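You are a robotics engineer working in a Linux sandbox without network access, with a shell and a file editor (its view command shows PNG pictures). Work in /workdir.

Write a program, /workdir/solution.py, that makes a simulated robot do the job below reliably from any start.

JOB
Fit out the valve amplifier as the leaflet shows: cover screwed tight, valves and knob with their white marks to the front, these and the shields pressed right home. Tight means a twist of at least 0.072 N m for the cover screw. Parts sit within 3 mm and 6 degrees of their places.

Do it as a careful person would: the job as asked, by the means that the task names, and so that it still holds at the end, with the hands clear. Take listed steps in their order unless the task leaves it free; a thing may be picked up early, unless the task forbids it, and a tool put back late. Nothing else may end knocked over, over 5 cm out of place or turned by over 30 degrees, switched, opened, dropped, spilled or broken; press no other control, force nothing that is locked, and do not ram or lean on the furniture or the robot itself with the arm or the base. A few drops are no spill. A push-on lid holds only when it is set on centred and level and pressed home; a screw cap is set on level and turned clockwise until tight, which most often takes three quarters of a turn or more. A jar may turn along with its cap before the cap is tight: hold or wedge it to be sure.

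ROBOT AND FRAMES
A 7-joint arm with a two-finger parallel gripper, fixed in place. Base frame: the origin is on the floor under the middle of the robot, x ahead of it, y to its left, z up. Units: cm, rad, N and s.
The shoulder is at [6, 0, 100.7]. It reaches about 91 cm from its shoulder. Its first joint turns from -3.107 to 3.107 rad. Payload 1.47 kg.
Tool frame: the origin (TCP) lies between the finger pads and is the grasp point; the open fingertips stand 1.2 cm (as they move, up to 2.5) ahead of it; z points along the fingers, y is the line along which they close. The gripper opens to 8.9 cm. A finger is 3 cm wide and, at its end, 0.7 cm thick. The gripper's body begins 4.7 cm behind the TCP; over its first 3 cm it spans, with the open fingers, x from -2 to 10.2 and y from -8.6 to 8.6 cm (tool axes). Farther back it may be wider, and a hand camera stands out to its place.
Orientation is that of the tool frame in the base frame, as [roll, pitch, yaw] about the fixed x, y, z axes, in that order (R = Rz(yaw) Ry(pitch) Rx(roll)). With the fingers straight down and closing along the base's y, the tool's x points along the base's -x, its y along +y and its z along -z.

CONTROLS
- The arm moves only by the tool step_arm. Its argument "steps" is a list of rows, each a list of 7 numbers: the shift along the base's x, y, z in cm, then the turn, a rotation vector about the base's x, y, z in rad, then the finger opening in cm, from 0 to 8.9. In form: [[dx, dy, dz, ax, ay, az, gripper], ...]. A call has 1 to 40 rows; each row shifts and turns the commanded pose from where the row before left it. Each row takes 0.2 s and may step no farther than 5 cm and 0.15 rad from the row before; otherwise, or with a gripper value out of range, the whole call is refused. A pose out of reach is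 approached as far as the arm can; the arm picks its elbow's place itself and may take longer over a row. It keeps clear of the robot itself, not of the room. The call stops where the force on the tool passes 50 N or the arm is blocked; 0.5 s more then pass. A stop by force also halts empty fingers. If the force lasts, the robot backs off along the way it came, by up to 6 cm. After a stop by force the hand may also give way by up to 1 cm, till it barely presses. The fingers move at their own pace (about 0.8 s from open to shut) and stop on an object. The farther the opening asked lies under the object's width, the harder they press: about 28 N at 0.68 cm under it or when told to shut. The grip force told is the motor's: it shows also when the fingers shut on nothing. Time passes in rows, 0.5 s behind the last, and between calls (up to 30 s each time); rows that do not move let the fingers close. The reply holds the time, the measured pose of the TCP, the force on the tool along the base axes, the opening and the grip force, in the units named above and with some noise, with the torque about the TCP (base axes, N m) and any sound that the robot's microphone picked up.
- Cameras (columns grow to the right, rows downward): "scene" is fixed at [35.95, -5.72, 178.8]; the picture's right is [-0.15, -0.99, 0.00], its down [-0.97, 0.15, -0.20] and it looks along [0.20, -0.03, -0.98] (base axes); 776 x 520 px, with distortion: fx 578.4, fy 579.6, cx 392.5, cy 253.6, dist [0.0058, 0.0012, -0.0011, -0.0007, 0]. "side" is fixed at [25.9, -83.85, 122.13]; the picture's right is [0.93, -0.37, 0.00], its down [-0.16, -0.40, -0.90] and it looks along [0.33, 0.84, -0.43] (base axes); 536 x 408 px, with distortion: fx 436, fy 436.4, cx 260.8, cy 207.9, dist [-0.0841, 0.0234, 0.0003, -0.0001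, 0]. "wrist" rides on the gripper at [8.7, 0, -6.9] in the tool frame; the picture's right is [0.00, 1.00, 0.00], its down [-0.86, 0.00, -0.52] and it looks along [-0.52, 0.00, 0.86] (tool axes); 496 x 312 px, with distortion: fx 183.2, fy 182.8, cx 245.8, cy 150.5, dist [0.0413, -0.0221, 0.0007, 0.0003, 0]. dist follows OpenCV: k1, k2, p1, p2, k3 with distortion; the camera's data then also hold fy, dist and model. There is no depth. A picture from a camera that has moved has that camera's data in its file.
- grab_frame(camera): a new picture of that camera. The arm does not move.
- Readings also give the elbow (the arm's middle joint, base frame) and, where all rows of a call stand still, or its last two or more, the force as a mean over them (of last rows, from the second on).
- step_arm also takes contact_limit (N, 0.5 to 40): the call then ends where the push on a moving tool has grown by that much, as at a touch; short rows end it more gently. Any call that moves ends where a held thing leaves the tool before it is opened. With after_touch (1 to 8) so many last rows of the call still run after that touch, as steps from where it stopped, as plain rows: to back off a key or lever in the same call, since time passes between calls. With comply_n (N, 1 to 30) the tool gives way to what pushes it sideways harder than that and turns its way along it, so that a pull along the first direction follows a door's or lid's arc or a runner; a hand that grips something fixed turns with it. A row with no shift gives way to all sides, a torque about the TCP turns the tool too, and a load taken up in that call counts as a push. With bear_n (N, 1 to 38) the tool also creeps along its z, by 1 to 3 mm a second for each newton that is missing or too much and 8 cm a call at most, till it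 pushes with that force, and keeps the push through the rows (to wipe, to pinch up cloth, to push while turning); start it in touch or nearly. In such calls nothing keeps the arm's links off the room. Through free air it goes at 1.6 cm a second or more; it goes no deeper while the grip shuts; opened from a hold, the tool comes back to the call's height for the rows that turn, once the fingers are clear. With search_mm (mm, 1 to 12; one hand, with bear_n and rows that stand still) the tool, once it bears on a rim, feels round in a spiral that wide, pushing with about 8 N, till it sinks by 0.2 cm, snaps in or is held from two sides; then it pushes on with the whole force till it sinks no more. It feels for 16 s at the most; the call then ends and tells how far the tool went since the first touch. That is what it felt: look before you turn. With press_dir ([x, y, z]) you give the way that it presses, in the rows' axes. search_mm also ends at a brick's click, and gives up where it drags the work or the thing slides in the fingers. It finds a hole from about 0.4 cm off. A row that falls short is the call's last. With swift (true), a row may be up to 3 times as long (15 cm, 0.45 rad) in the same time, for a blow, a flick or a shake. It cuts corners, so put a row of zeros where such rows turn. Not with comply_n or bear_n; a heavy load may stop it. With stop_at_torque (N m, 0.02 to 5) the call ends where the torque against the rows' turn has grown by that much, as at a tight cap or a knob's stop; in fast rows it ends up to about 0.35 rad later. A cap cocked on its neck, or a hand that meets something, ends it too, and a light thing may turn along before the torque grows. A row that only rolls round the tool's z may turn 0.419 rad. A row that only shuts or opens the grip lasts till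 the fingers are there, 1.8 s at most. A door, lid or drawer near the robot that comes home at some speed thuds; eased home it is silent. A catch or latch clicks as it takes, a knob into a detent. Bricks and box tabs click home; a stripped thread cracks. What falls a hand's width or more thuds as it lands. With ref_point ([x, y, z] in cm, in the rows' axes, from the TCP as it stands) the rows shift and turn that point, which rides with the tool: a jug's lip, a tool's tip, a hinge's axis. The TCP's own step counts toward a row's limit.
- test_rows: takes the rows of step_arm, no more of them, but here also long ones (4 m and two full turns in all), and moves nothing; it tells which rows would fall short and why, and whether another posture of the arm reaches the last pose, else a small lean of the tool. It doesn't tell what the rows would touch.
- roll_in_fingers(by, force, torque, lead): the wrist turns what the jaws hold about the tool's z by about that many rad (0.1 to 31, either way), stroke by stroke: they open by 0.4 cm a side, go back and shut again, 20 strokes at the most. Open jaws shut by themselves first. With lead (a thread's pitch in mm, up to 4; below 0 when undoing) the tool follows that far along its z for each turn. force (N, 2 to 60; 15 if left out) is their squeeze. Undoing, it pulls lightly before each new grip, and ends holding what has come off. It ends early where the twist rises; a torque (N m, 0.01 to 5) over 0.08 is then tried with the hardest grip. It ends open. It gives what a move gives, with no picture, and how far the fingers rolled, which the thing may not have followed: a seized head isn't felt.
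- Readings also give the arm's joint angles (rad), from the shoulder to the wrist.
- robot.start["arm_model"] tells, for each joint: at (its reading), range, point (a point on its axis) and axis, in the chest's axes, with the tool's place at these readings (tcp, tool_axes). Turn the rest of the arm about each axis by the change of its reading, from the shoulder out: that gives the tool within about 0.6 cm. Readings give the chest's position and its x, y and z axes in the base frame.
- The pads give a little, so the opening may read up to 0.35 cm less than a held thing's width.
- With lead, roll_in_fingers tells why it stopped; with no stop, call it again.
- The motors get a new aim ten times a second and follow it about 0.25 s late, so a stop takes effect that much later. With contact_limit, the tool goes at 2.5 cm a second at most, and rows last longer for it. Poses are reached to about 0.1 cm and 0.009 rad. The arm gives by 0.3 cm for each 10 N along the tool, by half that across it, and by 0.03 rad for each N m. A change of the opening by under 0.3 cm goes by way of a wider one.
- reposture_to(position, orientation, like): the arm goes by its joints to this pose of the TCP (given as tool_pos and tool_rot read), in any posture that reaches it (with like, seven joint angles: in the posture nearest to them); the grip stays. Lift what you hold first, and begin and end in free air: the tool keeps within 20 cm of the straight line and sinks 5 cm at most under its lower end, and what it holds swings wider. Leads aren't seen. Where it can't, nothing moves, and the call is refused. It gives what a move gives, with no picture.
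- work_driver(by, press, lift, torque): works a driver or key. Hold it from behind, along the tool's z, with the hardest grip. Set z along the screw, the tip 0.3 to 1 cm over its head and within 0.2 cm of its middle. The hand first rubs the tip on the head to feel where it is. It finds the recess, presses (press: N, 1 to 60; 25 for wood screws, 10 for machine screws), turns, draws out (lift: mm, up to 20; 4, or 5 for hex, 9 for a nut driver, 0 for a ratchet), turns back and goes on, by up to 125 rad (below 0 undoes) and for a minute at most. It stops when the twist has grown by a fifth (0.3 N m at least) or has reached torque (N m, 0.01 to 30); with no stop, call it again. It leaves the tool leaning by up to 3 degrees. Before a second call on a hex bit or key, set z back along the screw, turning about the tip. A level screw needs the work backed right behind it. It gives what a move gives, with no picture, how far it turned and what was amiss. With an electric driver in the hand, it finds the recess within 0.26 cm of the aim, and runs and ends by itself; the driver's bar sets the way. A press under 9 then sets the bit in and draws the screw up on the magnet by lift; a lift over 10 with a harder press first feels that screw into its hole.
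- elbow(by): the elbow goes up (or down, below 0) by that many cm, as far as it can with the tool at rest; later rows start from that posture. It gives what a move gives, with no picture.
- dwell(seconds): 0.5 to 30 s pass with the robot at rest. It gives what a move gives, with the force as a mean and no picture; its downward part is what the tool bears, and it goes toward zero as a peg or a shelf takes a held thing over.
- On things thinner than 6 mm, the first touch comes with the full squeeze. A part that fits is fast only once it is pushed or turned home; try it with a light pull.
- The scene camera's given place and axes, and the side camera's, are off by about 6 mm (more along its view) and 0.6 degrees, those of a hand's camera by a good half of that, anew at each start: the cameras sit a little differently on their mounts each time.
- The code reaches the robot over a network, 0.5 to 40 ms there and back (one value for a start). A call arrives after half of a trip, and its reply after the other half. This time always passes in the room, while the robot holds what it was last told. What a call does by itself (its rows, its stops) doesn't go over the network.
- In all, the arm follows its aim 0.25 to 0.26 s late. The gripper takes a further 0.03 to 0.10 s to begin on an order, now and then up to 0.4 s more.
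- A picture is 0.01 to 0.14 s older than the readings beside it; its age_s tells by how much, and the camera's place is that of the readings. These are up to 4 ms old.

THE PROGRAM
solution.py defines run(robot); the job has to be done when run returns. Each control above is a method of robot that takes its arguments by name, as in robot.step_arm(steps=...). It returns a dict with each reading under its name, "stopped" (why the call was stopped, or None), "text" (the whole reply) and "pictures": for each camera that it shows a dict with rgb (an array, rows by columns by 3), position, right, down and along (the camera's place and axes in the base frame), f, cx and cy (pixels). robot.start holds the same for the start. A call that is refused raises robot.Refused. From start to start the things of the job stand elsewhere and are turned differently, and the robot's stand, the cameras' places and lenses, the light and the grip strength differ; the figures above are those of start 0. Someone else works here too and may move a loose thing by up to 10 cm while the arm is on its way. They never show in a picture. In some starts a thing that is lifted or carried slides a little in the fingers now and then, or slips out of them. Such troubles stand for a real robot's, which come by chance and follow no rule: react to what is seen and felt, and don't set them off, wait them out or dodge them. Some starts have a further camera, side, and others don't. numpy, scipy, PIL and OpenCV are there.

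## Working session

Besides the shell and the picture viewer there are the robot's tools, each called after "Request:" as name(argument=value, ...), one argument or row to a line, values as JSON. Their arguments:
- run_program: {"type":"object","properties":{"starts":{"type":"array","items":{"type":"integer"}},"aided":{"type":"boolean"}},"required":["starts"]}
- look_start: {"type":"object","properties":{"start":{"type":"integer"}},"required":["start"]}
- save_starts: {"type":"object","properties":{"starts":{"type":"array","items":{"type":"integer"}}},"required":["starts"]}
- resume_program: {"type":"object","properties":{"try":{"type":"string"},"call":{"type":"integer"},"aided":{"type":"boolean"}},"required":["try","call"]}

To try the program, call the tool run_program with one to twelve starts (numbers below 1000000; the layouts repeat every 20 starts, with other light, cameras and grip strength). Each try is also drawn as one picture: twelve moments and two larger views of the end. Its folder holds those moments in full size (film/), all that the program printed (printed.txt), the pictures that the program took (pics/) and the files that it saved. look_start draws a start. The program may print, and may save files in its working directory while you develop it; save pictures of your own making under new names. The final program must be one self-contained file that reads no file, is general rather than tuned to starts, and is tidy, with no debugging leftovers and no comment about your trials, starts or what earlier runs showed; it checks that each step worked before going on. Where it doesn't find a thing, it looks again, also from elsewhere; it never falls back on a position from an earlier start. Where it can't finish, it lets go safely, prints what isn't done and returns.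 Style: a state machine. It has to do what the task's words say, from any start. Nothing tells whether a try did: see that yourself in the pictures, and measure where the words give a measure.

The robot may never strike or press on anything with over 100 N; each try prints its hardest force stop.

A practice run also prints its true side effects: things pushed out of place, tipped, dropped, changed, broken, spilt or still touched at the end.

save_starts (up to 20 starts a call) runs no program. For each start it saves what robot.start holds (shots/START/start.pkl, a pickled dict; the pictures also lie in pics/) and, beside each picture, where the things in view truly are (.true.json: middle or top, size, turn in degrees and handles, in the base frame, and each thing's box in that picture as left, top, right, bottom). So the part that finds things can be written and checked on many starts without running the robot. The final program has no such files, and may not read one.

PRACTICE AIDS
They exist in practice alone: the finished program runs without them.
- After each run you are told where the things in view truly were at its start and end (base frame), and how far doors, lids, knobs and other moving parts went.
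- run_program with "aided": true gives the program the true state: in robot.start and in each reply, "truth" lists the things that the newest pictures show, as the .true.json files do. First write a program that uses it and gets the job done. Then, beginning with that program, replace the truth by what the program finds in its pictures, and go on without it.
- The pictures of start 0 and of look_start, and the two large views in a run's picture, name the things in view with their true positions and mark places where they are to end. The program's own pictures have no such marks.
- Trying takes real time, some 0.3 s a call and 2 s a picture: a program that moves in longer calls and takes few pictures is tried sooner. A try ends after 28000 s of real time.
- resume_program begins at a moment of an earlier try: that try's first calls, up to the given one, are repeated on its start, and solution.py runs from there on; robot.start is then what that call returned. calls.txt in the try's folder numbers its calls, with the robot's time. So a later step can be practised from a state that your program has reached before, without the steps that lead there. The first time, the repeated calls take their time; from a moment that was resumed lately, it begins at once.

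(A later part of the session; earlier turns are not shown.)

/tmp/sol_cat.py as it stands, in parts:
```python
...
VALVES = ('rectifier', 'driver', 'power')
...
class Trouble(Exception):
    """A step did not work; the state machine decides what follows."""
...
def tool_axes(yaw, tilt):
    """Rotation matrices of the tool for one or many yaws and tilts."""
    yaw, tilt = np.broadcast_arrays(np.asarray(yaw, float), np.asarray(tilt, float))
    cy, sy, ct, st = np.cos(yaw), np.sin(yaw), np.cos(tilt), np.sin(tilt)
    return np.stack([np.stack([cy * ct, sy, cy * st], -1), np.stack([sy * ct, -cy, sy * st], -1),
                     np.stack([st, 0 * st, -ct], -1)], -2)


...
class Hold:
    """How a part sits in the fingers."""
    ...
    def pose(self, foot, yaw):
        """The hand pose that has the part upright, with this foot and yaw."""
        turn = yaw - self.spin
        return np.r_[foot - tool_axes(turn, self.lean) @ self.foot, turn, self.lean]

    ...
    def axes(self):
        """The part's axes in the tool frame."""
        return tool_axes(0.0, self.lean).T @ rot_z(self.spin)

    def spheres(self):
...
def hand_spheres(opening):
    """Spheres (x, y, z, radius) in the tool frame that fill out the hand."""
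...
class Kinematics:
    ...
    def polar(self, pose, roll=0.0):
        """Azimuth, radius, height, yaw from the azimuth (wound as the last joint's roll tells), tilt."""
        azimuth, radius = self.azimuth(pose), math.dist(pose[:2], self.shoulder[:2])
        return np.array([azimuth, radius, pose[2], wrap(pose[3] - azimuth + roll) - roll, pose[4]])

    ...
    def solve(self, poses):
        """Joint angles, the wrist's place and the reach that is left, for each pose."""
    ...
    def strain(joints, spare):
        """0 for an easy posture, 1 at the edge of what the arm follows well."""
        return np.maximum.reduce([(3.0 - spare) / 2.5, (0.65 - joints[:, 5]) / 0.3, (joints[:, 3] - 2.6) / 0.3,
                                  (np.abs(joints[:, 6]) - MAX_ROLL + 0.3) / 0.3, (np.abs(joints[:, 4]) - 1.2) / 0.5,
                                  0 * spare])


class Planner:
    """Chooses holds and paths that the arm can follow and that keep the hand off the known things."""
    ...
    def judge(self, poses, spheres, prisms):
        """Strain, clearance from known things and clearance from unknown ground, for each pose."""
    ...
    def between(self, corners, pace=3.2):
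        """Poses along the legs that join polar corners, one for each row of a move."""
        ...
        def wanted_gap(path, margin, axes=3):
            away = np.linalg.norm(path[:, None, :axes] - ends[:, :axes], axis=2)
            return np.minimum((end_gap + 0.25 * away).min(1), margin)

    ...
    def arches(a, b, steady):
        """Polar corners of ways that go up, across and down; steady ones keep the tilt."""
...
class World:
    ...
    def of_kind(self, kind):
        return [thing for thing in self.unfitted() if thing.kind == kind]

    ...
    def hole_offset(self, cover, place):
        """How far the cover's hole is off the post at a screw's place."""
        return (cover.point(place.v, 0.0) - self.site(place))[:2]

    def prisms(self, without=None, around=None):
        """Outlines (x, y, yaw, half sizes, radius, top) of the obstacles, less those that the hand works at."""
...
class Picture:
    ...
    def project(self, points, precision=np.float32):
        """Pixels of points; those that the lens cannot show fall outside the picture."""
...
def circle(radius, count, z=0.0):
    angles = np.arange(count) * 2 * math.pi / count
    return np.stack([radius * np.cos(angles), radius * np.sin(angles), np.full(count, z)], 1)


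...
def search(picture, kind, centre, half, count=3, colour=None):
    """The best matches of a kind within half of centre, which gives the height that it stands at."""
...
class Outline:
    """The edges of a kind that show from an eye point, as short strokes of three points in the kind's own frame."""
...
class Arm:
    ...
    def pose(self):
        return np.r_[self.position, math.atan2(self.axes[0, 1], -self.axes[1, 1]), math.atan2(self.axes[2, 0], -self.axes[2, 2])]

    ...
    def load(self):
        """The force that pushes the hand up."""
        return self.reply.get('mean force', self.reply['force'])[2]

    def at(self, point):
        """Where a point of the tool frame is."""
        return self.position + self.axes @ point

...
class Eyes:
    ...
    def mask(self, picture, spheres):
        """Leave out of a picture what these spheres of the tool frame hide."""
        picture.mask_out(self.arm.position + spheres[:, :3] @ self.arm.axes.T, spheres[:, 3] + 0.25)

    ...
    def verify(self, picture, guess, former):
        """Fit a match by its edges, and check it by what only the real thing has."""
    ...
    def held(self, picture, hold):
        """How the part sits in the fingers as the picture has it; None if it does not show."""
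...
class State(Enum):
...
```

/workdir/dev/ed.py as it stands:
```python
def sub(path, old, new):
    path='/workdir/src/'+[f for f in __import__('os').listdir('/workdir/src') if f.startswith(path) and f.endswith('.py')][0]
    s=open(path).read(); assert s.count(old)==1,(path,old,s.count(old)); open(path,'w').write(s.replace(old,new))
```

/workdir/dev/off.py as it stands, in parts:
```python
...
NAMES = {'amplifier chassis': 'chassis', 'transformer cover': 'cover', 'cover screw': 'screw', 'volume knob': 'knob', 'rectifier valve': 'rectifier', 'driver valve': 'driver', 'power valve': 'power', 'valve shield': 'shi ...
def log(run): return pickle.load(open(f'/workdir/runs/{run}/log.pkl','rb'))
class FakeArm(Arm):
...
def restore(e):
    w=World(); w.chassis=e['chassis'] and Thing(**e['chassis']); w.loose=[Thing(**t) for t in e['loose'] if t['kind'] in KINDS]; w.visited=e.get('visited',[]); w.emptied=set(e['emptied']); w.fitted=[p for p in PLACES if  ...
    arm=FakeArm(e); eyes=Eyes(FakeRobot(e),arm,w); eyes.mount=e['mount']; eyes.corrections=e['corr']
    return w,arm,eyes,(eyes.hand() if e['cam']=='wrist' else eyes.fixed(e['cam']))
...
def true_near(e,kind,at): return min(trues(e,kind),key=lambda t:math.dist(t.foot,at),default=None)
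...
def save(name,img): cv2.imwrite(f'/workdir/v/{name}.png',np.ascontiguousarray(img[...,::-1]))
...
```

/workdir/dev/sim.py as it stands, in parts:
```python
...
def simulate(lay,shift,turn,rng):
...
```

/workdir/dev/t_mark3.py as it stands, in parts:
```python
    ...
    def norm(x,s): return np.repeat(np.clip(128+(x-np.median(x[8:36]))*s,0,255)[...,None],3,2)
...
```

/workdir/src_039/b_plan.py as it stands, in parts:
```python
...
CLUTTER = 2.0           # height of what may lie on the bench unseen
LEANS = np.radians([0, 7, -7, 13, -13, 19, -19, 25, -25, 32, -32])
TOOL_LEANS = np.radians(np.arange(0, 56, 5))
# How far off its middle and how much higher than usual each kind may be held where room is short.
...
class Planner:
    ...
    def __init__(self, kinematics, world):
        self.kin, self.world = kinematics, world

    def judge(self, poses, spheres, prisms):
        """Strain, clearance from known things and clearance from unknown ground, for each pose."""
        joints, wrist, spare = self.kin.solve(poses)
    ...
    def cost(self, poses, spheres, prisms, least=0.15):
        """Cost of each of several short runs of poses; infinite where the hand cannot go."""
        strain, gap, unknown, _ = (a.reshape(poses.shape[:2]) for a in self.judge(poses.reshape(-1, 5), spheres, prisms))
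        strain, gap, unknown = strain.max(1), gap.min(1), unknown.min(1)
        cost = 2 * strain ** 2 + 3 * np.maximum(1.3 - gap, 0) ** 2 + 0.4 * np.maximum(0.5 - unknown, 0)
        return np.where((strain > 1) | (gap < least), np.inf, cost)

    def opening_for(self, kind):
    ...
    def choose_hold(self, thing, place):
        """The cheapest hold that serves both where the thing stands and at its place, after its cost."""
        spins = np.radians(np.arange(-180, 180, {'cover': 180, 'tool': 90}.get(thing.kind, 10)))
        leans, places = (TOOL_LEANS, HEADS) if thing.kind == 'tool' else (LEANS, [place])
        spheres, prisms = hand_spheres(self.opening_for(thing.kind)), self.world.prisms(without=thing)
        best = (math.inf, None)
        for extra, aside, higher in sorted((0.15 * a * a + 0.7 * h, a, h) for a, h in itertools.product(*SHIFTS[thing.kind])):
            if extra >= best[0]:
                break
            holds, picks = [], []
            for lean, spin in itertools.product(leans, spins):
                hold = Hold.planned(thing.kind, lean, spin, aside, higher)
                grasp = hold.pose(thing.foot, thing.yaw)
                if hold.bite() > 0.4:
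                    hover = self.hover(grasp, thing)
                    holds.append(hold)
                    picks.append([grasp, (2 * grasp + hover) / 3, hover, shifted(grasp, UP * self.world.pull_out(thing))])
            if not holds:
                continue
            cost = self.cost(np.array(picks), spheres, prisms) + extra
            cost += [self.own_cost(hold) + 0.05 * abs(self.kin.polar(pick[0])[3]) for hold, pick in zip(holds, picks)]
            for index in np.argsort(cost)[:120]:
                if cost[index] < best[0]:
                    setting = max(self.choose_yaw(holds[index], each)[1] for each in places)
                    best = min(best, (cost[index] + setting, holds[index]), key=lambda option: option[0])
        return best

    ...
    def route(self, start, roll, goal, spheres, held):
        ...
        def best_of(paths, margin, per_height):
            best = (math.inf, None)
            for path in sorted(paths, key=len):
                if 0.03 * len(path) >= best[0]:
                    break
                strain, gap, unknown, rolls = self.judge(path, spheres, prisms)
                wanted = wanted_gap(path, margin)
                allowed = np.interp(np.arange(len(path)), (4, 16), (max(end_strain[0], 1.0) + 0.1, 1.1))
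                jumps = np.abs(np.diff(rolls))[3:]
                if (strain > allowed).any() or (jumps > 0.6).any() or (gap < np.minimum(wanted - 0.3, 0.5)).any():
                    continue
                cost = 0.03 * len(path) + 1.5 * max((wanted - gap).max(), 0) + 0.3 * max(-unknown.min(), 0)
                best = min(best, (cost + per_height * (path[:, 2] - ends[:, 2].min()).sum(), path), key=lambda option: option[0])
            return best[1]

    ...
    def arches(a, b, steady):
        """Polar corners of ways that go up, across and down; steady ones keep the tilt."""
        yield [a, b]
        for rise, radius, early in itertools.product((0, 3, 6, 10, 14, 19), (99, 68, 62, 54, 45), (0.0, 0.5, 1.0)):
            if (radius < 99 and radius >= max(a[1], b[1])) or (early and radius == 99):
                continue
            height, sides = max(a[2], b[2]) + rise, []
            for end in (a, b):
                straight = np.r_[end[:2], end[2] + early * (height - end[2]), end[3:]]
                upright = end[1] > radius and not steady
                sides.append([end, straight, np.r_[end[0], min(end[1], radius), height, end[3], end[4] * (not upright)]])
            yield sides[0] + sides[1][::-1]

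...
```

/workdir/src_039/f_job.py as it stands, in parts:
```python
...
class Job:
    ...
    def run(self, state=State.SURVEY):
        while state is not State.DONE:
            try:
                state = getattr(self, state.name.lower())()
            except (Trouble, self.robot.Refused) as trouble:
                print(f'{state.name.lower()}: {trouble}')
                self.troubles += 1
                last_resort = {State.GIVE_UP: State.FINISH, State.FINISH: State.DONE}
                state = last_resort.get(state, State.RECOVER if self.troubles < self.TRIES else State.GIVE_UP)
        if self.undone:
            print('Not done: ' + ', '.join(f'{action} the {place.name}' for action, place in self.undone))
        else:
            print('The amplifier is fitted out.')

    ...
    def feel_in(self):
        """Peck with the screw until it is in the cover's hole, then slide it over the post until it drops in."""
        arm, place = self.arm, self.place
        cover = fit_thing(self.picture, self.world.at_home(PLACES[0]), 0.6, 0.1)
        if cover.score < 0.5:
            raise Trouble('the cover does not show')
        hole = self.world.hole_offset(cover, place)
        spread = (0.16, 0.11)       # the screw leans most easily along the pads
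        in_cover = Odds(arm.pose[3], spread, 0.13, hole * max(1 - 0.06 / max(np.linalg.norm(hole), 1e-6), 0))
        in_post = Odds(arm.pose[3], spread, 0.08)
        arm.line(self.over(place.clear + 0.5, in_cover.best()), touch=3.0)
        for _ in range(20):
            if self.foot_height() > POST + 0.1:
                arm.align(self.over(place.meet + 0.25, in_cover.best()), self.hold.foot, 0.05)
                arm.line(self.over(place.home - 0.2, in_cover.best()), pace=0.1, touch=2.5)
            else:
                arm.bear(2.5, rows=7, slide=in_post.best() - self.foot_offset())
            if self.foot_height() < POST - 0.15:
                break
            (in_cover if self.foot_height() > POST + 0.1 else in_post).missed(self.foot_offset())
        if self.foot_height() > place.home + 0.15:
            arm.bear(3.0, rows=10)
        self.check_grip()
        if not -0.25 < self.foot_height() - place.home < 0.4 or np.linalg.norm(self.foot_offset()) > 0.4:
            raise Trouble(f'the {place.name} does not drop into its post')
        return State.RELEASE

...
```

```bash
cd /workdir && cat > dev/t5.py <<'E'
exec(open('dev/sim.py').read().split("if __name__")[0])
orig=Planner.route; shown=[0]
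def route(s,start,roll,goal,spheres,held):
    p=orig(s,start,roll,goal,spheres,held)
    if p is None and not shown[0]:
        shown[0]=1; a,b=s.kin.polar(start,roll),s.kin.polar(goal); pr=s.world.prisms()
        es,eg,_,er=s.judge(np.array([start,goal]),spheres,pr)
        print('NO WAY',held,a,b,'strain',es,'gap',eg,'roll',roll,er,file=sys.stderr); rows=[]
        for c in s.arches(a,b,held=='tool'):
            path=s.between(c); st,gap,u,r=s.judge(path,spheres,pr); j,_,sp=s.kin.solve(path); i=np.argmax(st)
            away=np.linalg.norm(path[:,None,:3]-np.array([start,goal])[:,:3],axis=2); want=np.minimum((eg+0.25*away).min(1),3.0)
            d=np.minimum(want-0.3,0.5)-gap
            rows.append((round(max(st.max()-1.1,0)+max(d.max(),0),2),len(path),'st',i,st[i].round(2),j[i,3:].round(2),sp[i].round(1),'gap',np.argmax(d),gap[np.argmax(d)].round(2),'jump',np.abs(np.diff(r))[3:].max().round(2)))
        for r in sorted(rows,key=lambda r:r[0])[:4]: print('    ',*r,file=sys.stderr)
    return p
Planner.route=route
if len(sys.argv)>1:
  for seed,k in [tuple(map(int,a.split(','))) for a in sys.argv[2:]]:
    rng=np.random.default_rng(seed)
    for kk in range(k+1): shift=rng.uniform(-float(sys.argv[1]),float(sys.argv[1]),2); turn=rng.normal(0,0.02)
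    shown[0]=0; job,lines,dt=simulate((k+10*(seed%2))%20,shift,turn,np.random.default_rng(seed*1000+k)); print(lines[:2])
E
python3 dev/t5.py 6 0,0 0,3 0,11 0,13 1,10
```

```text
['carry: there is no clear way', 'The amplifier is fitted out.']
['carry: there is no clear way', 'The amplifier is fitted out.']
['approach: there is no clear way', 'approach: there is no clear way']
['carry: there is no clear way', 'The amplifier is fitted out.']
['carry: there is no clear way', 'The amplifier is fitted out.']NO WAY cover [-0.69 59.1  78.2  -0.57 -0.  ] [-0.21 57.26 90.   -1.35  0.  ] strain [0. 0.] gap [-0.66  1.6 ] roll 0.56942554185233 [0.57 1.36]
     0.93 18 st 0 0.0 [1.7  0.   0.85 0.57] 13.2 gap 1 -0.66 jump 0.09
     0.93 20 st 0 0.0 [1.7  0.   0.85 0.57] 13.2 gap 1 -0.66 jump 0.11
     0.99 25 st 0 0.0 [1.7  0.   0.85 0.57] 13.2 gap 1 -0.66 jump 0.09
     0.99 26 st 0 0.0 [1.7  0.   0.85 0.57] 13.2 gap 1 -0.66 jump 0.11
NO WAY knob [-0.29 67.92 77.48 -0.48  0.  ] [ 0.02 46.41 85.78 -1.41  0.  ] strain [0. 0.] gap [0.27 2.  ] roll 0.4837255519071886 [0.48 1.42]
     0.18 21 st 0 0.0 [ 1.32 -0.    0.99  0.48] 6.7 gap 1 0.32 jump 0.16
     0.23 14 st 0 0.0 [ 1.15 -0.    1.08  0.48] 4.4 gap 0 0.27 jump 0.16
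     0.23 18 st 0 0.0 [ 1.15 -0.    1.08  0.48] 4.4 gap 0 0.27 jump 0.16
     0.23 15 st 0 0.0 [ 1.14 -0.    1.08  0.48] 4.4 gap 0 0.27 jump 0.12
NO WAY None [ 0.42 63.6  89.43 -0.61  0.6 ] [ 0.32 74.09 89.97  2.83 -0.23] strain [0.52 0.94] gap [4.63 1.87] roll 1.3376017326126028 [ 1.34 -2.78]
     0.01 36 st 31 1.11 [ 1.45  0.    1.12 -2.83] 8.7 gap 34 1.8 jump 0.13
     0.01 37 st 32 1.11 [ 1.45  0.    1.12 -2.83] 8.7 gap 35 1.8 jump 0.13
     0.01 37 st 32 1.11 [ 1.45  0.    1.12 -2.83] 8.7 gap 35 1.8 jump 0.13
     0.01 39 st 31 1.11 [ 1.86  0.    0.98 -2.83] 16.4 gap 37 1.78 jump 0.13
NO WAY cover [-1.4  44.77 78.24 -0.97 -0.12] [-0.89 44.67 90.04 -1.43 -0.12] strain [0. 0.] gap [0.31 1.6 ] roll 0.8086324622242658 [0.81 1.29]
     0.19 12 st 0 0.0 [2.24 0.14 0.76 0.82] 25.5 gap 0 0.31 jump 0.06
     0.19 14 st 0 0.0 [2.24 0.14 0.76 0.82] 25.5 gap 0 0.31 jump 0.06
     0.19 16 st 0 0.0 [2.24 0.14 0.76 0.82] 25.5 gap 0 0.31 jump 0.06
     0.19 19 st 0 0.0 [2.24 0.14 0.76 0.82] 25.5 gap 0 0.31 jump 0.06
NO WAY cover [-0.7  51.33 78.2  -0.66 -0.  ] [-0.15 50.35 90.   -1.43  0.  ] strain [0. 0.] gap [-0.69  1.6 ] roll 0.6583712911933883 [0.66 1.43]
     0.93 18 st 0 0.0 [2.06 0.   0.71 0.66] 20.9 gap 1 -0.69 jump 0.1
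     0.99 24 st 0 0.0 [2.06 0.   0.72 0.66] 20.9 gap 1 -0.69 jump 0.1
     1.06 21 st 0 0.0 [2.06 0.   0.72 0.66] 20.9 gap 1 -0.69 jump 0.1
     1.07 20 st 0 0.0 [2.06 0.   0.73 0.66] 20.8 gap 1 -0.57 jump 0.09
```

```bash
cd /workdir && cat > /tmp/e.py <<'E'
exec(open('dev/ed.py').read())
sub('b', "LEANS = np.radians([0, 7, -7, 13, -13, 19, -19, 25, -25, 32, -32])\nTOOL_LEANS = np.radians(np.arange(0, 56, 5))",
 "LEANS = np.radians([0, 7, -7, 13, -13, 19, -19, 25, -25, 32, -32, 40, -40])\nTOOL_LEANS = np.radians(np.arange(0, 81, 5))")
sub('b', """        self.kin, self.world = kinematics, world
""", """        self.kin, self.world = kinematics, world
        self.whim = 0.0         # chance added to all costs, so that a step that has failed is tried in another way
        self.dice = np.random.default_rng(0)
""")
sub('b', """        return np.where((strain > 1) | (gap < least), np.inf, cost)
""", """        cost += 20.0 * ((strain > 1) | (gap < least)) + self.whim * self.dice.random(len(cost))
        return np.where((strain > 1.15) | (gap < least - 0.3), np.inf, cost)
""")
sub('b', "for index in np.argsort(cost)[:120]:", "for index in np.argsort(cost):")
sub('b', """                allowed = np.interp(np.arange(len(path)), (4, 16), (max(end_strain[0], 1.0) + 0.1, 1.1))
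                jumps = np.abs(np.diff(rolls))[3:]
                if (strain > allowed).any() or (jumps > 0.6).any() or (gap < np.minimum(wanted - 0.3, 0.5)).any():
                    continue
                cost = 0.03 * len(path) + 1.5 * max((wanted - gap).max(), 0) + 0.3 * max(-unknown.min(), 0)
""", """                allowed = np.interp(np.arange(len(path)), (4, 16), (max(end_strain[0] + 0.1, 1.2), 1.2))
                jumps = np.abs(np.diff(rolls))[3:]
                if (strain > allowed).any() or (jumps > 0.6).any() or (gap < wanted_gap(path, 0.8, 2) - 0.3).any():
                    continue
                cost = 0.03 * len(path) + 1.5 * max((wanted - gap).max(), 0) + 0.3 * max(-unknown.min(), 0)
                cost += 10.0 * max(strain.max() - max(*end_strain, 1.0), 0)
""")
sub('b', """        for rise, radius, early in itertools.product((0, 3, 6, 10, 14, 19), (99, 68, 62, 54, 45), (0.0, 0.5, 1.0)):
            if (radius < 99 and radius >= max(a[1], b[1])) or (early and radius == 99):
                continue
            height, sides = max(a[2], b[2]) + rise, []
            for end in (a, b):
                straight = np.r_[end[:2], end[2] + early * (height - end[2]), end[3:]]
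                upright = end[1] > radius and not steady
""", """        for rise, radius, early in itertools.product((0, 3, 6, 10, 14, 19), (99, 98, 68, 62, 54, 45), (0.0, 0.5, 1.0)):
            if (radius < 98 and radius >= max(a[1], b[1])) or (early and radius == 99):
                continue
            height, sides = max(a[2], b[2]) + rise, []
            for end in (a, b):
                straight = np.r_[end[:2], end[2] + early * (height - end[2]), end[3:]]
                upright = radius < 99 and not steady
""")
sub('f', """                self.troubles += 1
                last_resort""", """                self.troubles += 1
                last_resort""")
sub('f', """        while state is not State.DONE:
            try:
""", """        while state is not State.DONE:
            self.planner.whim = 0.7 * self.troubles
            try:
""")
E
python3 /tmp/e.py; grep -n "isfinite" src/*.py; (timeout 550 python3 dev/sim.py 0 60 6 > /tmp/s0.txt 2>&1 &  timeout 550 python3 dev/sim.py 1 60 6 > /tmp/s1.txt 2>&1; wait); cat /tmp/s0.txt /tmp/s1.txt | wc -l; cat /tmp/s0.txt /tmp/s1.txt | sed "s/'strain [^']*survey cover'//" | grep -E "FAIL|\{|strain|Error" | cut -c1-300
```

```text
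src/b_plan.py:193:            if np.isfinite(self.cost(poses, hand_spheres(0.0), self.world.prisms(around=place))[0]):
src/b_plan.py:212:        if not np.isfinite(cost.min()):
110
10 10 [ 2.26 -1.33] -0.003 r=61 FAIL right screw 463 1s {'locate: the hand has no room at the tool': 8} 
11 31 [ 5.49 -4.21] 0.021 r=60 ok 1265 4s  [, 'strain 1.44 [ 0.41 -0.58  1.99 -1.03] sp -0.6 in release left power valve', 'strain 1.85 [ 0.41 -0.6   2.04 -1.06] sp -1.6 in finish ']
9 49 [ 3.96 -5.88] -0.016 r=59 FAIL right screw 460 1s {'locate: the hand has no room at the tool': 8} []
11 1 [ 5.38 -2.26] 0.009 r=60 ok 1268 4s  [, 'strain 1.42 [ 0.41 -0.57  2.02 -1.  ] sp -0.6 in release left power valve', 'strain 1.84 [ 0.41 -0.59  2.07 -1.03] sp -1.6 in finish ']
11 21 [ 4.03 -2.62] -0.009 r=58 ok 1218 4s  [, 'strain 1.55 [ 0.41 -0.42  2.08 -0.86] sp -0.9 in finish ']
9 59 [ 5.66 -2.57] -0.023 r=60 FAIL right screw 449 1s {'locate: the hand has no room at the tool': 8} []
```

```bash
cd /workdir && cat > /tmp/e.py <<'E'
exec(open('dev/ed.py').read())
sub('b', "            if np.isfinite(self.cost(poses, hand_spheres(0.0), self.world.prisms(around=place))[0]):", "            if self.cost(poses, hand_spheres(0.0), self.world.prisms(around=place))[0] < MAKESHIFT:")
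sub('b', "cost += 20.0 * ((strain", "cost += MAKESHIFT * ((strain")
sub('b', "LEANS = np.radians([0,", "MAKESHIFT = 20.0        # cost of a pose that is taken only where nothing else will do\nLEANS = np.radians([0,")
sub('f', """        if cover.score < 0.5:
            raise Trouble('the cover does not show')
        hole = self.world.hole_offset(cover, place)
""", """        hole = self.world.hole_offset(cover, place) * (cover.score > 0.5)       # the fingers may hide the cover
""")
E
python3 /tmp/e.py; grep -v "^      #.* foot" runs/039_start140/trace.txt | grep -B12 -A22 "^grasp: the knob" | cut -c1-220; echo;  grep -v "^      #.* foot" runs/039_start150/trace.txt | grep -A14 -m1 "put_back screwdriver" | cut -c1-220; echo; grep -A125 -m1 "locate left power" runs/039_start151/trace.txt | cut -c1-150 | awk 'NR<14 || NR%3==0'
```

```text
#109 t=197.5 carry left screw
   hold [-7.68  0.   16.94] lean 24.2 spin -90.0
   in hand tool [60.24 -4.11 86.72] s=0.00 err [-0.06 -0.01 -0.38] yaw 0.2 tilt 1
   fit chassis [53.79 -8.01 72.86] s=0.00 err [-0.01 -0.01 -0.14] yaw 0.2 tilt 0
#111 t=198.9 drive left screw
#124 t=224.7 put_back screwdriver
#133 t=247.4 locate knob
    knob [ 52.86 -27.63  72.86] s=0.78 err [-0.04 -0.03 -0.14] yaw 0.5 tilt 0
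   hold [0.   0.   2.85] lean 0.0 spin -40.0
#135 t=249.6 approach knob
    knob [ 52.87 -27.68  72.86] s=0.73 err [-0.03 -0.08 -0.14] yaw 0.8 tilt 0
#137 t=253.3 grasp knob
grasp: the knob is not in the fingers
#141 t=260.2 recover knob
#144 t=267.0 locate knob
    knob [ 49.28 -34.32  72.86] s=0.77 err [-0.02  0.08 -0.14] yaw 0.6 tilt 0
   hold [-0.9   0.    2.85] lean 0.0 spin -150.0
#146 t=268.2 approach knob
    knob [ 49.37 -34.33  72.86] s=0.75 err [ 0.07  0.07 -0.14] yaw 0.4 tilt 0
#148 t=272.7 grasp knob
   hold [-0.87 -0.    2.88] lean 0.0 spin -150.0
#153 t=279.9 carry knob
   hold [-0.87  0.    2.82] lean -0.0 spin -150.5
   in hand knob [47.09 -8.19 82.27] s=0.00 err [ 0.09 -0.09 -0.13] yaw -0.0 tilt 0
   fit chassis [53.78 -7.98 72.86] s=0.76 err [-0.02  0.02 -0.14] yaw 0.2 tilt 0
#155 t=285.1 press_in knob
#174 t=308.6 release knob
#176 t=310.6 check knob
   RESULT knob [47.19 -8.03 78.86] s=0.00 err [-0.01 -0.03 -0.14] yaw 0.2 tilt 0
#177 t=310.6 locate rectifier
    rectifier [65.74 16.96 73.96] s=0.61 err [-0.06  0.06 -0.09] yaw 0.4 tilt 0
   hold [0.  0.  8.2] lean 0.0 spin -30.0
#182 t=327.6 approach rectifier
    rectifier [65.86 17.   73.96] s=0.68 err [ 0.06  0.1  -0.09] yaw -3.5 tilt 0
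#184 t=329.9 grasp rectifier

#118 t=206.7 put_back screwdriver
put_back: the stand is not in sight
#120 t=209.4 recover screwdriver
#123 t=211.2 put_back screwdriver
put_back: the stand is not in sight
#125 t=212.7 recover screwdriver
#128 t=214.5 put_back screwdriver
#138 t=250.3 locate knob
    knob [ 71.34 -32.14  73.03] s=0.81 err [-0.06 -0.04  0.03] yaw -0.2 tilt 0
   hold [-0.06  0.    3.03] lean 7.0 spin -80.0
#140 t=252.4 approach knob
    knob [ 71.37 -32.11  73.03] s=0.77 err [-0.03 -0.01  0.03] yaw -0.2 tilt 0
#142 t=255.1 grasp knob
   hold [-0.08 -0.    3.09] lean 7.0 spin -80.0
#147 t=262.2 carry knob

#418 t=618.8 locate left power valve
    power [77.99 30.58 74.09] s=0.70 err [-0.11 -0.02  0.04] yaw -0.7 tilt 0
   hold [3.  0.  8.7] lean -19.0 spin -20.0
#420 t=621.4 approach left power valve
    power [78.02 30.55 74.09] s=0.73 err [-0.08 -0.05  0.04] yaw -0.7 tilt 0
#422 t=627.7 grasp left power valve
   hold [2.95 0.   8.7 ] lean -19.0 spin -20.0
#428 t=636.1 carry left power valve
   hold [3.4 0.  8.2] lean -23.5 spin -19.6
   in hand power [ 60.7  -10.64  80.87] s=0.00 err [0.2  0.06 0.32] yaw -0.5 tilt 4
   fit chassis [60.36  1.18 72.99] s=0.00 err [-0.04 -0.02 -0.01] yaw -0.5 tilt 0
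#432 t=645.0 press_in left power valve
      #433 foot [-0.   -0.    0.44] line [0.2, 0.4, -0.4] Mz=-0.01 gap=4.58 
      #435 foot [-0.03 -0.01  0.32] nudge [-0.66, -0.09, 2.53] Mz=0.0 gap=4.58 
      #438 foot [-0.02  0.    0.32] nudge [-1.15, 0.57, 7.43] Mz=0.02 gap=4.58 
      #441 foot [0.01 0.   0.31] nudge [-0.17, 0.11, 5.82] Mz=-0.02 gap=4.58 
      #448 foot [-0.02  0.04  0.3 ] nudge [-1.05, -0.32, 4.2] Mz=-0.02 gap=4.58 
      #451 foot [-0.01  0.04  0.3 ] nudge [-1.32, 0.22, 7.28] Mz=0.0 gap=4.58 
      #455 foot [-0.02  0.07  0.31] line [1.3, 0.5, 4.0] Mz=-0.02 gap=4.58 
      #463 foot [ 0.03 -0.04  0.3 ] nudge [-1.35, -0.11, 5.36] Mz=-0.05 gap=4.58 
      #466 foot [ 0.07 -0.04  0.28] nudge [-0.93, -0.48, 8.15] Mz=-0.03 gap=4.58 
      #470 foot [-0.16 -0.05  0.29] line [0.5, -0.9, 2.8] Mz=0.0 gap=4.58 
      #473 foot [-0.15 -0.03  0.29] nudge [-0.68, 0.06, 7.62] Mz=-0.02 gap=4.58 
      #476 foot [-0.15 -0.04  0.28] nudge [1.46, 0.26, 6.23] Mz=-0.03 gap=4.58 
      #483 foot [0.17 0.01 0.23] nudge [-0.44, 0.08, 1.83] Mz=0.01 gap=4.58 
      #486 foot [0.17 0.01 0.23] nudge [-0.98, -0.04, 6.98] Mz=-0.03 gap=4.58 
      #489 foot [0.18 0.02 0.23] nudge [-1.82, -0.11, 10.16] Mz=-0.03 gap=4.58 
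      #496 foot [-0.03  0.13  0.3 ] nudge [0.0, -1.03, 4.16] Mz=-0.02 gap=4.58 
      #499 foot [-0.01  0.18  0.29] nudge [-1.83, -0.98, 7.83] Mz=-0.01 gap=4.58 
      #503 foot [-0.74 -0.01  0.14] line [-0.7, -0.3, -0.2] Mz=-0.01 gap=4.58 
      #507 foot [-0.05 -0.11  0.12] nudge [-0.11, 0.1, -0.75] Mz=0.04 gap=4.58 
      #510 foot [-0.    0.03 -0.09] nudge [0.76, 0.53, 2.23] Mz=-0.03 gap=4.58 
      #513 foot [ 0.07  0.02 -0.13] nudge [-0.98, 1.07, 7.22] Mz=-0.07 gap=4.58 
      #516 foot [ 0.09  0.03 -0.14] nudge [0.23, 0.52, 5.03] Mz=-0.07 gap=4.58 
      #520 foot [-0.1   0.06  0.28] nudge [0.14, -0.08, -1.14] Mz=0.05 gap=4.58 
      #523 foot [ 0.04 -0.01  0.16] nudge [-0.06, 0.61, 3.47] Mz=0.0 gap=4.58 
      #526 foot [ 0.05 -0.02  0.15] nudge [-0.87, 0.37, 8.29] Mz=0.02 gap=4.58 
press_in: the left power valve does not go in
   hold [ 2.48 -0.    8.66] lean -13.6 spin -19.5
#534 t=743.5 press_in left power valve
      #537 foot [-0.01 -0.    0.13] nudge [-0.34, -0.04, -0.25] Mz=0.02 gap=4.58 
      #540 foot [-0.03 -0.03 -0.14] nudge [-0.31, -0.17, 1.88] Mz=-0.03 gap=4.58 
      #543 foot [-0.03 -0.02 -0.31] nudge [-0.64, -0.54, 4.52] Mz=-0.07 gap=4.58 
      #546 foot [ 0.01 -0.02 -0.6 ] nudge [-0.73, 0.2, 3.74] Mz=-0.04 gap=4.58 
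      #549 foot [ 0.02 -0.02 -0.65] nudge [-0.86, 0.18, 7.98] Mz=-0.03 gap=4.58 
      #552 foot [ 0.04 -0.   -0.69] nudge [-0.73, 0.46, 10.9] Mz=0.02 gap=4.58 
      #555 foot [ 0.04  0.   -0.81] nudge [-0.97, 0.61, 12.13] Mz=0.01 gap=4.58 
      #558 foot [ 0.1   0.   -1.17] nudge [0.93, -0.19, 11.42] Mz=0.01 gap=4.58 ['heard: snap']
#561 t=774.7 check left power valve
The amplifier is fitted out.
```

```bash
cd /workdir && cat > dev/t6.py <<'E'
exec(open('dev/off.py').read())
def draw(P,kind,foot,axes,im,k,col):
    own=np.array(Outline(kind,(P.place-foot)@axes).strokes).reshape(-1,3)
    for p in P.project(foot+own@axes.T): cv2.circle(im,tuple(np.round((p+0.5)*k-0.5).astype(int)),1,col,-1)
if __name__=='__main__':
  D=log('039_start151'); ims=[]
  for e in D['log']:
    if e['step'] and e['step'][1]=='left power valve' and e['hold'] and e['state'] in('grasp','carry','press_in','recover'):
        w,arm,eyes,P=restore(e); h=Hold(**e['hold']); s=eyes.held(P,h)
        t=[x for x in e['truth'] if x['name']=='power valve']; c=arm.at(h.foot+h.axes()[:,2]*6.35)
        t=min(t,key=lambda x:math.dist(x['centre'],c))
        print(e['n'],e['state'],'hold',h.foot,round(math.degrees(h.lean),1),'seen',s and (s.foot,round(math.degrees(s.lean),1)),'tilt',round(math.degrees(arm.pose[4]),1),'true centre',arm.axes.T@(t['centre']-arm.position),t['tilt'],'est',s and s.foot+s.axes()[:,2]*6.35)
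        if len(ims)<2:
            k=3; im=cv2.resize(P.rgb,None,fx=k,fy=k,interpolation=cv2.INTER_CUBIC)
            draw(P,'power',arm.at(s.foot),arm.axes@s.axes(),im,k,(0,255,0)); ims.append(im[250:936,450:1050])
  save('a',np.hstack(ims))
  D=log('039_start150'); ims=[]
  for e in D['log']:
    if e['state']=='put_back':
        w,arm,eyes,P=restore(e); h=Hold(**e['hold']); eyes.mask(P,h.spheres()); st=w.of_kind('stand')[0]
        G=search(P,'stand',np.r_[st.foot[:2],w.bench],14.0,5); print(e['n'],st.foot,[(g.foot[:2],round(g.score,2),round(eyes.verify(P,g,st).score,2)) for g in G[:2]])
        im=P.rgb.copy(); im[P.free==0]//=2; ims.append(im)
  save('b',np.hstack(ims[:3]))
E
python3 dev/t6.py
```

```text
427 grasp hold [2.95 0.   8.7 ] -19.0 seen (array([ 2.75, -0.  ,  8.61]), -15.0) tilt -18.6 true centre [ 0.81 -0.01  2.66] 0 est [ 1.1  -0.    2.47]
430 carry hold [2.95 0.   8.7 ] -19.0 seen (array([3.31, 0.  , 8.26]), -22.4) tilt -18.9 true centre [ 0.8  -0.04  2.73] 0 est [0.89 0.   2.39]
432 carry hold [3.31 0.   8.26] -22.4 seen (array([3.4, 0. , 8.2]), -23.5) tilt -22.2 true centre [ 0.8  -0.01  2.75] 4 est [0.87 0.   2.38]
442 press_in hold [3.4 0.  8.2] -23.5 seen (array([3.31, 0.  , 8.25]), -22.6) tilt -22.9 true centre [0.81 0.05 2.67] 4 est [0.87 0.   2.39]
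454 press_in hold [3.31 0.   8.25] -22.6 seen (array([3.37, 0.  , 8.23]), -23.3) tilt -22.5 true centre [0.79 0.02 2.68] 4 est [0.86 0.   2.4 ]
469 press_in hold [3.37 0.   8.23] -23.3 seen (array([3.29, 0.  , 8.27]), -22.6) tilt -23.2 true centre [0.79 0.07 2.66] 5 est [0.85 0.   2.4 ]
477 press_in hold [3.29 0.   8.27] -22.6 seen (array([ 3.14, -0.  ,  8.39]), -20.8) tilt -22.2 true centre [0.83 0.03 2.65] 4 est [ 0.88 -0.    2.45]
491 press_in hold [ 3.14 -0.    8.39] -20.8 seen (array([ 3.17, -0.  ,  8.31]), -21.8) tilt -20.5 true centre [0.83 0.02 2.66] 3 est [ 0.81 -0.    2.41]
502 press_in hold [ 3.17 -0.    8.31] -21.8 seen (array([ 2.7 , -0.  ,  8.84]), -17.7) tilt -21.3 true centre [ 0.77 -0.01  2.67] 4 est [ 0.77 -0.    2.78]
517 press_in hold [ 2.7  -0.    8.84] -17.7 seen (array([ 2.39, -0.  ,  8.72]), -13.8) tilt -17.5 true centre [0.71 0.01 2.7 ] 0 est [ 0.88 -0.    2.56]
529 press_in hold [ 2.39 -0.    8.72] -13.8 seen (array([ 2.53, -0.  ,  8.64]), -13.0) tilt -13.9 true centre [ 0.77 -0.02  2.65] 3 est [ 1.1  -0.    2.45]
532 recover hold [ 2.53 -0.    8.64] -13.0 seen (array([ 2.55, -0.  ,  8.64]), -13.6) tilt -14.2 true centre [ 0.84 -0.03  2.66] 3 est [ 1.06 -0.    2.47]
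534 carry hold [ 2.55 -0.    8.64] -13.6 seen (array([ 2.48, -0.  ,  8.66]), -13.6) tilt -13.3 true centre [ 0.74 -0.01  2.69] 4 est [ 0.99 -0.    2.49]
120 [ 87.14 -29.8   73.03] [(array([ 94.04, -15.88]), 0.14, 0.44), (array([ 96.5 , -30.37]), 0.11, 0.17)]
125 [ 87.14 -29.8   73.03] [(array([ 89.11, -29.82]), 0.29, 0.46), (array([ 93.5, -15.9]), 0.14, 0.41)]
130 [ 87.14 -29.8   73.03] [(array([ 87.66, -29.69]), 0.53, 0.76), (array([ 92.79, -32.91]), 0.26, 0.25)]
```

View /workdir/v/a.png

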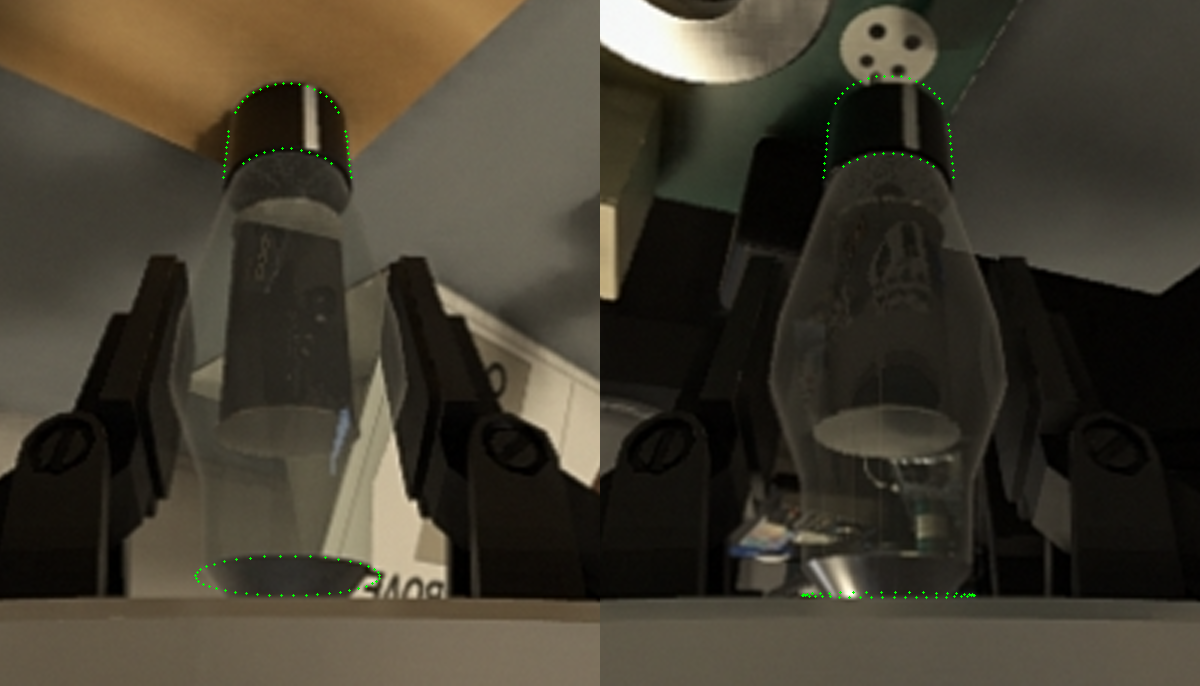

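View /workdir/v/b.png

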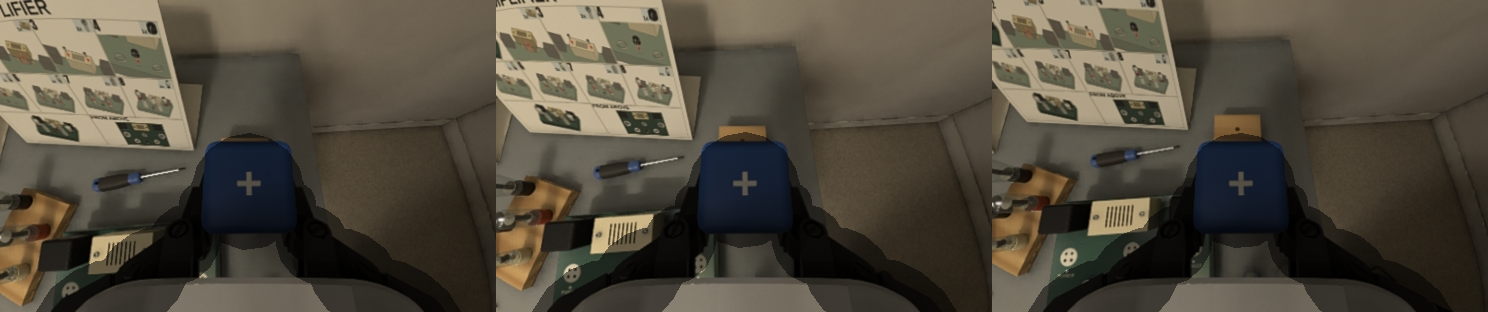

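```bash
cd /workdir && ls runs | sed 's/_start.*//' | uniq -c | tail -12 | tr '\n' ' '; cat > dev/t7.py <<'E'
# dataset of valves/shields in hand with near-upright truth
exec(open('dev/off.py').read())
out=[]
for d in sorted(glob.glob('runs/03[4-9]_*')):
    if not os.path.exists(d+'/log.pkl'): continue
    try: D=log(d[5:])
    except Exception: continue
    first={}
    for e in D['log']:
        if e['hold'] and e['hold']['kind'] in VALVES+('shield',) and e['state'] in ('grasp','carry') and e['cam']=='wrist':
            if e['state']=='grasp': first=e['hold']
            arm=FakeArm(e); h=Hold(**e['hold']); t=true_near(e,h.kind,arm.at(h.foot))
            if t and math.dist(t.foot,arm.at(h.foot))<3: out.append((d[5:],dict(e,truth=[x for x in e['truth'] if NAMES.get(x['name'])==h.kind]),first,t.foot,t.score))
pickle.dump(out,open('dev/held.pkl','wb')); print(len(out))
E
python3 dev/t7.py; cat > dev/t8.py <<'E'
exec(open('dev/off.py').read())
import collections
S=pickle.load(open('dev/held.pkl','rb')); G=collections.defaultdict(list)
for run,e,first,foot,tilt in S:
    if tilt>1 or e['hold']['kind']=='shield' and len(sys.argv)<2: continue
    w,arm,eyes,P=restore(e); h=Hold(**e['hold']); s=eyes.held(P,h); ax=tool_axes(arm.pose[3],0)[:,0]
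    def err(h): d=arm.at(h.foot)-foot; return (d@ax,d[2],math.degrees(h.lean-arm.pose[4]))
    lean=round(math.degrees(first['lean'])/6.3)
    G[h.kind,lean].append((*(err(s) if s else (np.nan,)*3),*err(h)))
    if s and (abs(err(s)[0])>0.25 or abs(err(s)[2])>3): print(run,e['n'],e['state'],h.kind,round(math.degrees(h.lean)),np.round(err(s),2),np.round(err(h),2))
for k in sorted(G):
    A=np.array(G[k]); print(k,len(A),'nan',np.isnan(A[:,0]).sum(),'mean',np.nanmean(A,0)[:3],'sd',np.nanstd(A,0)[:3],'prior rms',np.sqrt((A**2).mean(0))[3:])
E
time python3 dev/t8.py
```

```text
      1 028       1 029       1 030       1 031       6 032       4 033       8 034       8 035      12 036       1 037      12 038      12 039 540Traceback (most recent call last):
  File "/workdir/dev/t8.py", line 8, in <module>
    lean=round(math.degrees(first['lean'])/6.3)
                            ~~~~~^^^^^^^^
KeyError: 'lean'

real	0m0.573s
user	0m0.432s
sys	0m0.144s
```

```bash
cd /workdir && sed -i "s/lean=round(math.degrees(first\['lean'\])\/6.3)/lean=round(math.degrees((first or e['hold'])['lean'])\/6.3)/" dev/t8.py; time python3 dev/t8.py
```

```text
038_start10 436 grasp power -19 [ 0.16 -0.13 -3.56] [ 0.07 -0.01  0.08]
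038_start10 439 carry power -19 [ 0.14 -0.09 -3.24] [ 0.08  0.03 -0.21]
038_start111 262 grasp driver 0 [-0.08  0.15  3.51] [ 0.03 -0.03 -0.  ]
038_start111 434 carry power -19 [ 0.27  0.27 -0.84] [0.05 0.   0.31]
039_start150 439 grasp power -19 [-0.45 -0.39  2.17] [-0.   -0.02  0.08]
039_start151 427 grasp power -19 [-0.07  0.1   3.58] [ 0.1  -0.06 -0.38]
039_start151 430 carry power -19 [ 0.58  0.3  -3.48] [ 0.1   0.   -0.09]
('driver', -2) 12 nan 0 mean [-0.05  0.14  0.68] sd [0.06 0.09 0.91] prior rms [0.08 0.07 0.16]
('driver', -1) 69 nan 0 mean [-0.03  0.04 -0.1 ] sd [0.07 0.11 0.73] prior rms [0.08 0.08 0.18]
('driver', 0) 81 nan 0 mean [-0.01  0.04 -0.08] sd [0.05 0.11 0.93] prior rms [0.08 0.07 0.16]
('driver', 1) 9 nan 0 mean [-0.01 -0.02  0.23] sd [0.04 0.04 0.3 ] prior rms [0.05 0.06 0.23]
('power', -3) 8 nan 0 mean [ 0.09 -0.01 -0.87] sd [0.28 0.22 2.49] prior rms [0.07 0.04 0.2 ]
('power', -2) 2 nan 0 mean [-0.06 -0.04  0.37] sd [0.03 0.05 0.14] prior rms [0.04 0.12 0.13]
('power', -1) 49 nan 0 mean [-0.    0.03  0.21] sd [0.07 0.15 0.77] prior rms [0.08 0.22 0.19]
('power', 0) 81 nan 0 mean [ 0.01 -0.04 -0.34] sd [0.05 0.13 0.72] prior rms [0.06 0.22 0.17]
('rectifier', -2) 6 nan 0 mean [-0.01  0.06  1.16] sd [0.05 0.1  0.79] prior rms [0.06 0.05 0.21]
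('rectifier', -1) 30 nan 0 mean [0.01 0.1  0.5 ] sd [0.06 0.1  0.56] prior rms [0.07 0.18 0.18]
('rectifier', 0) 52 nan 0 mean [0.02 0.1  0.3 ] sd [0.05 0.12 0.56] prior rms [0.07 0.11 0.18]
real	0m18.633s
user	0m19.140s
sys	0m0.444s
```

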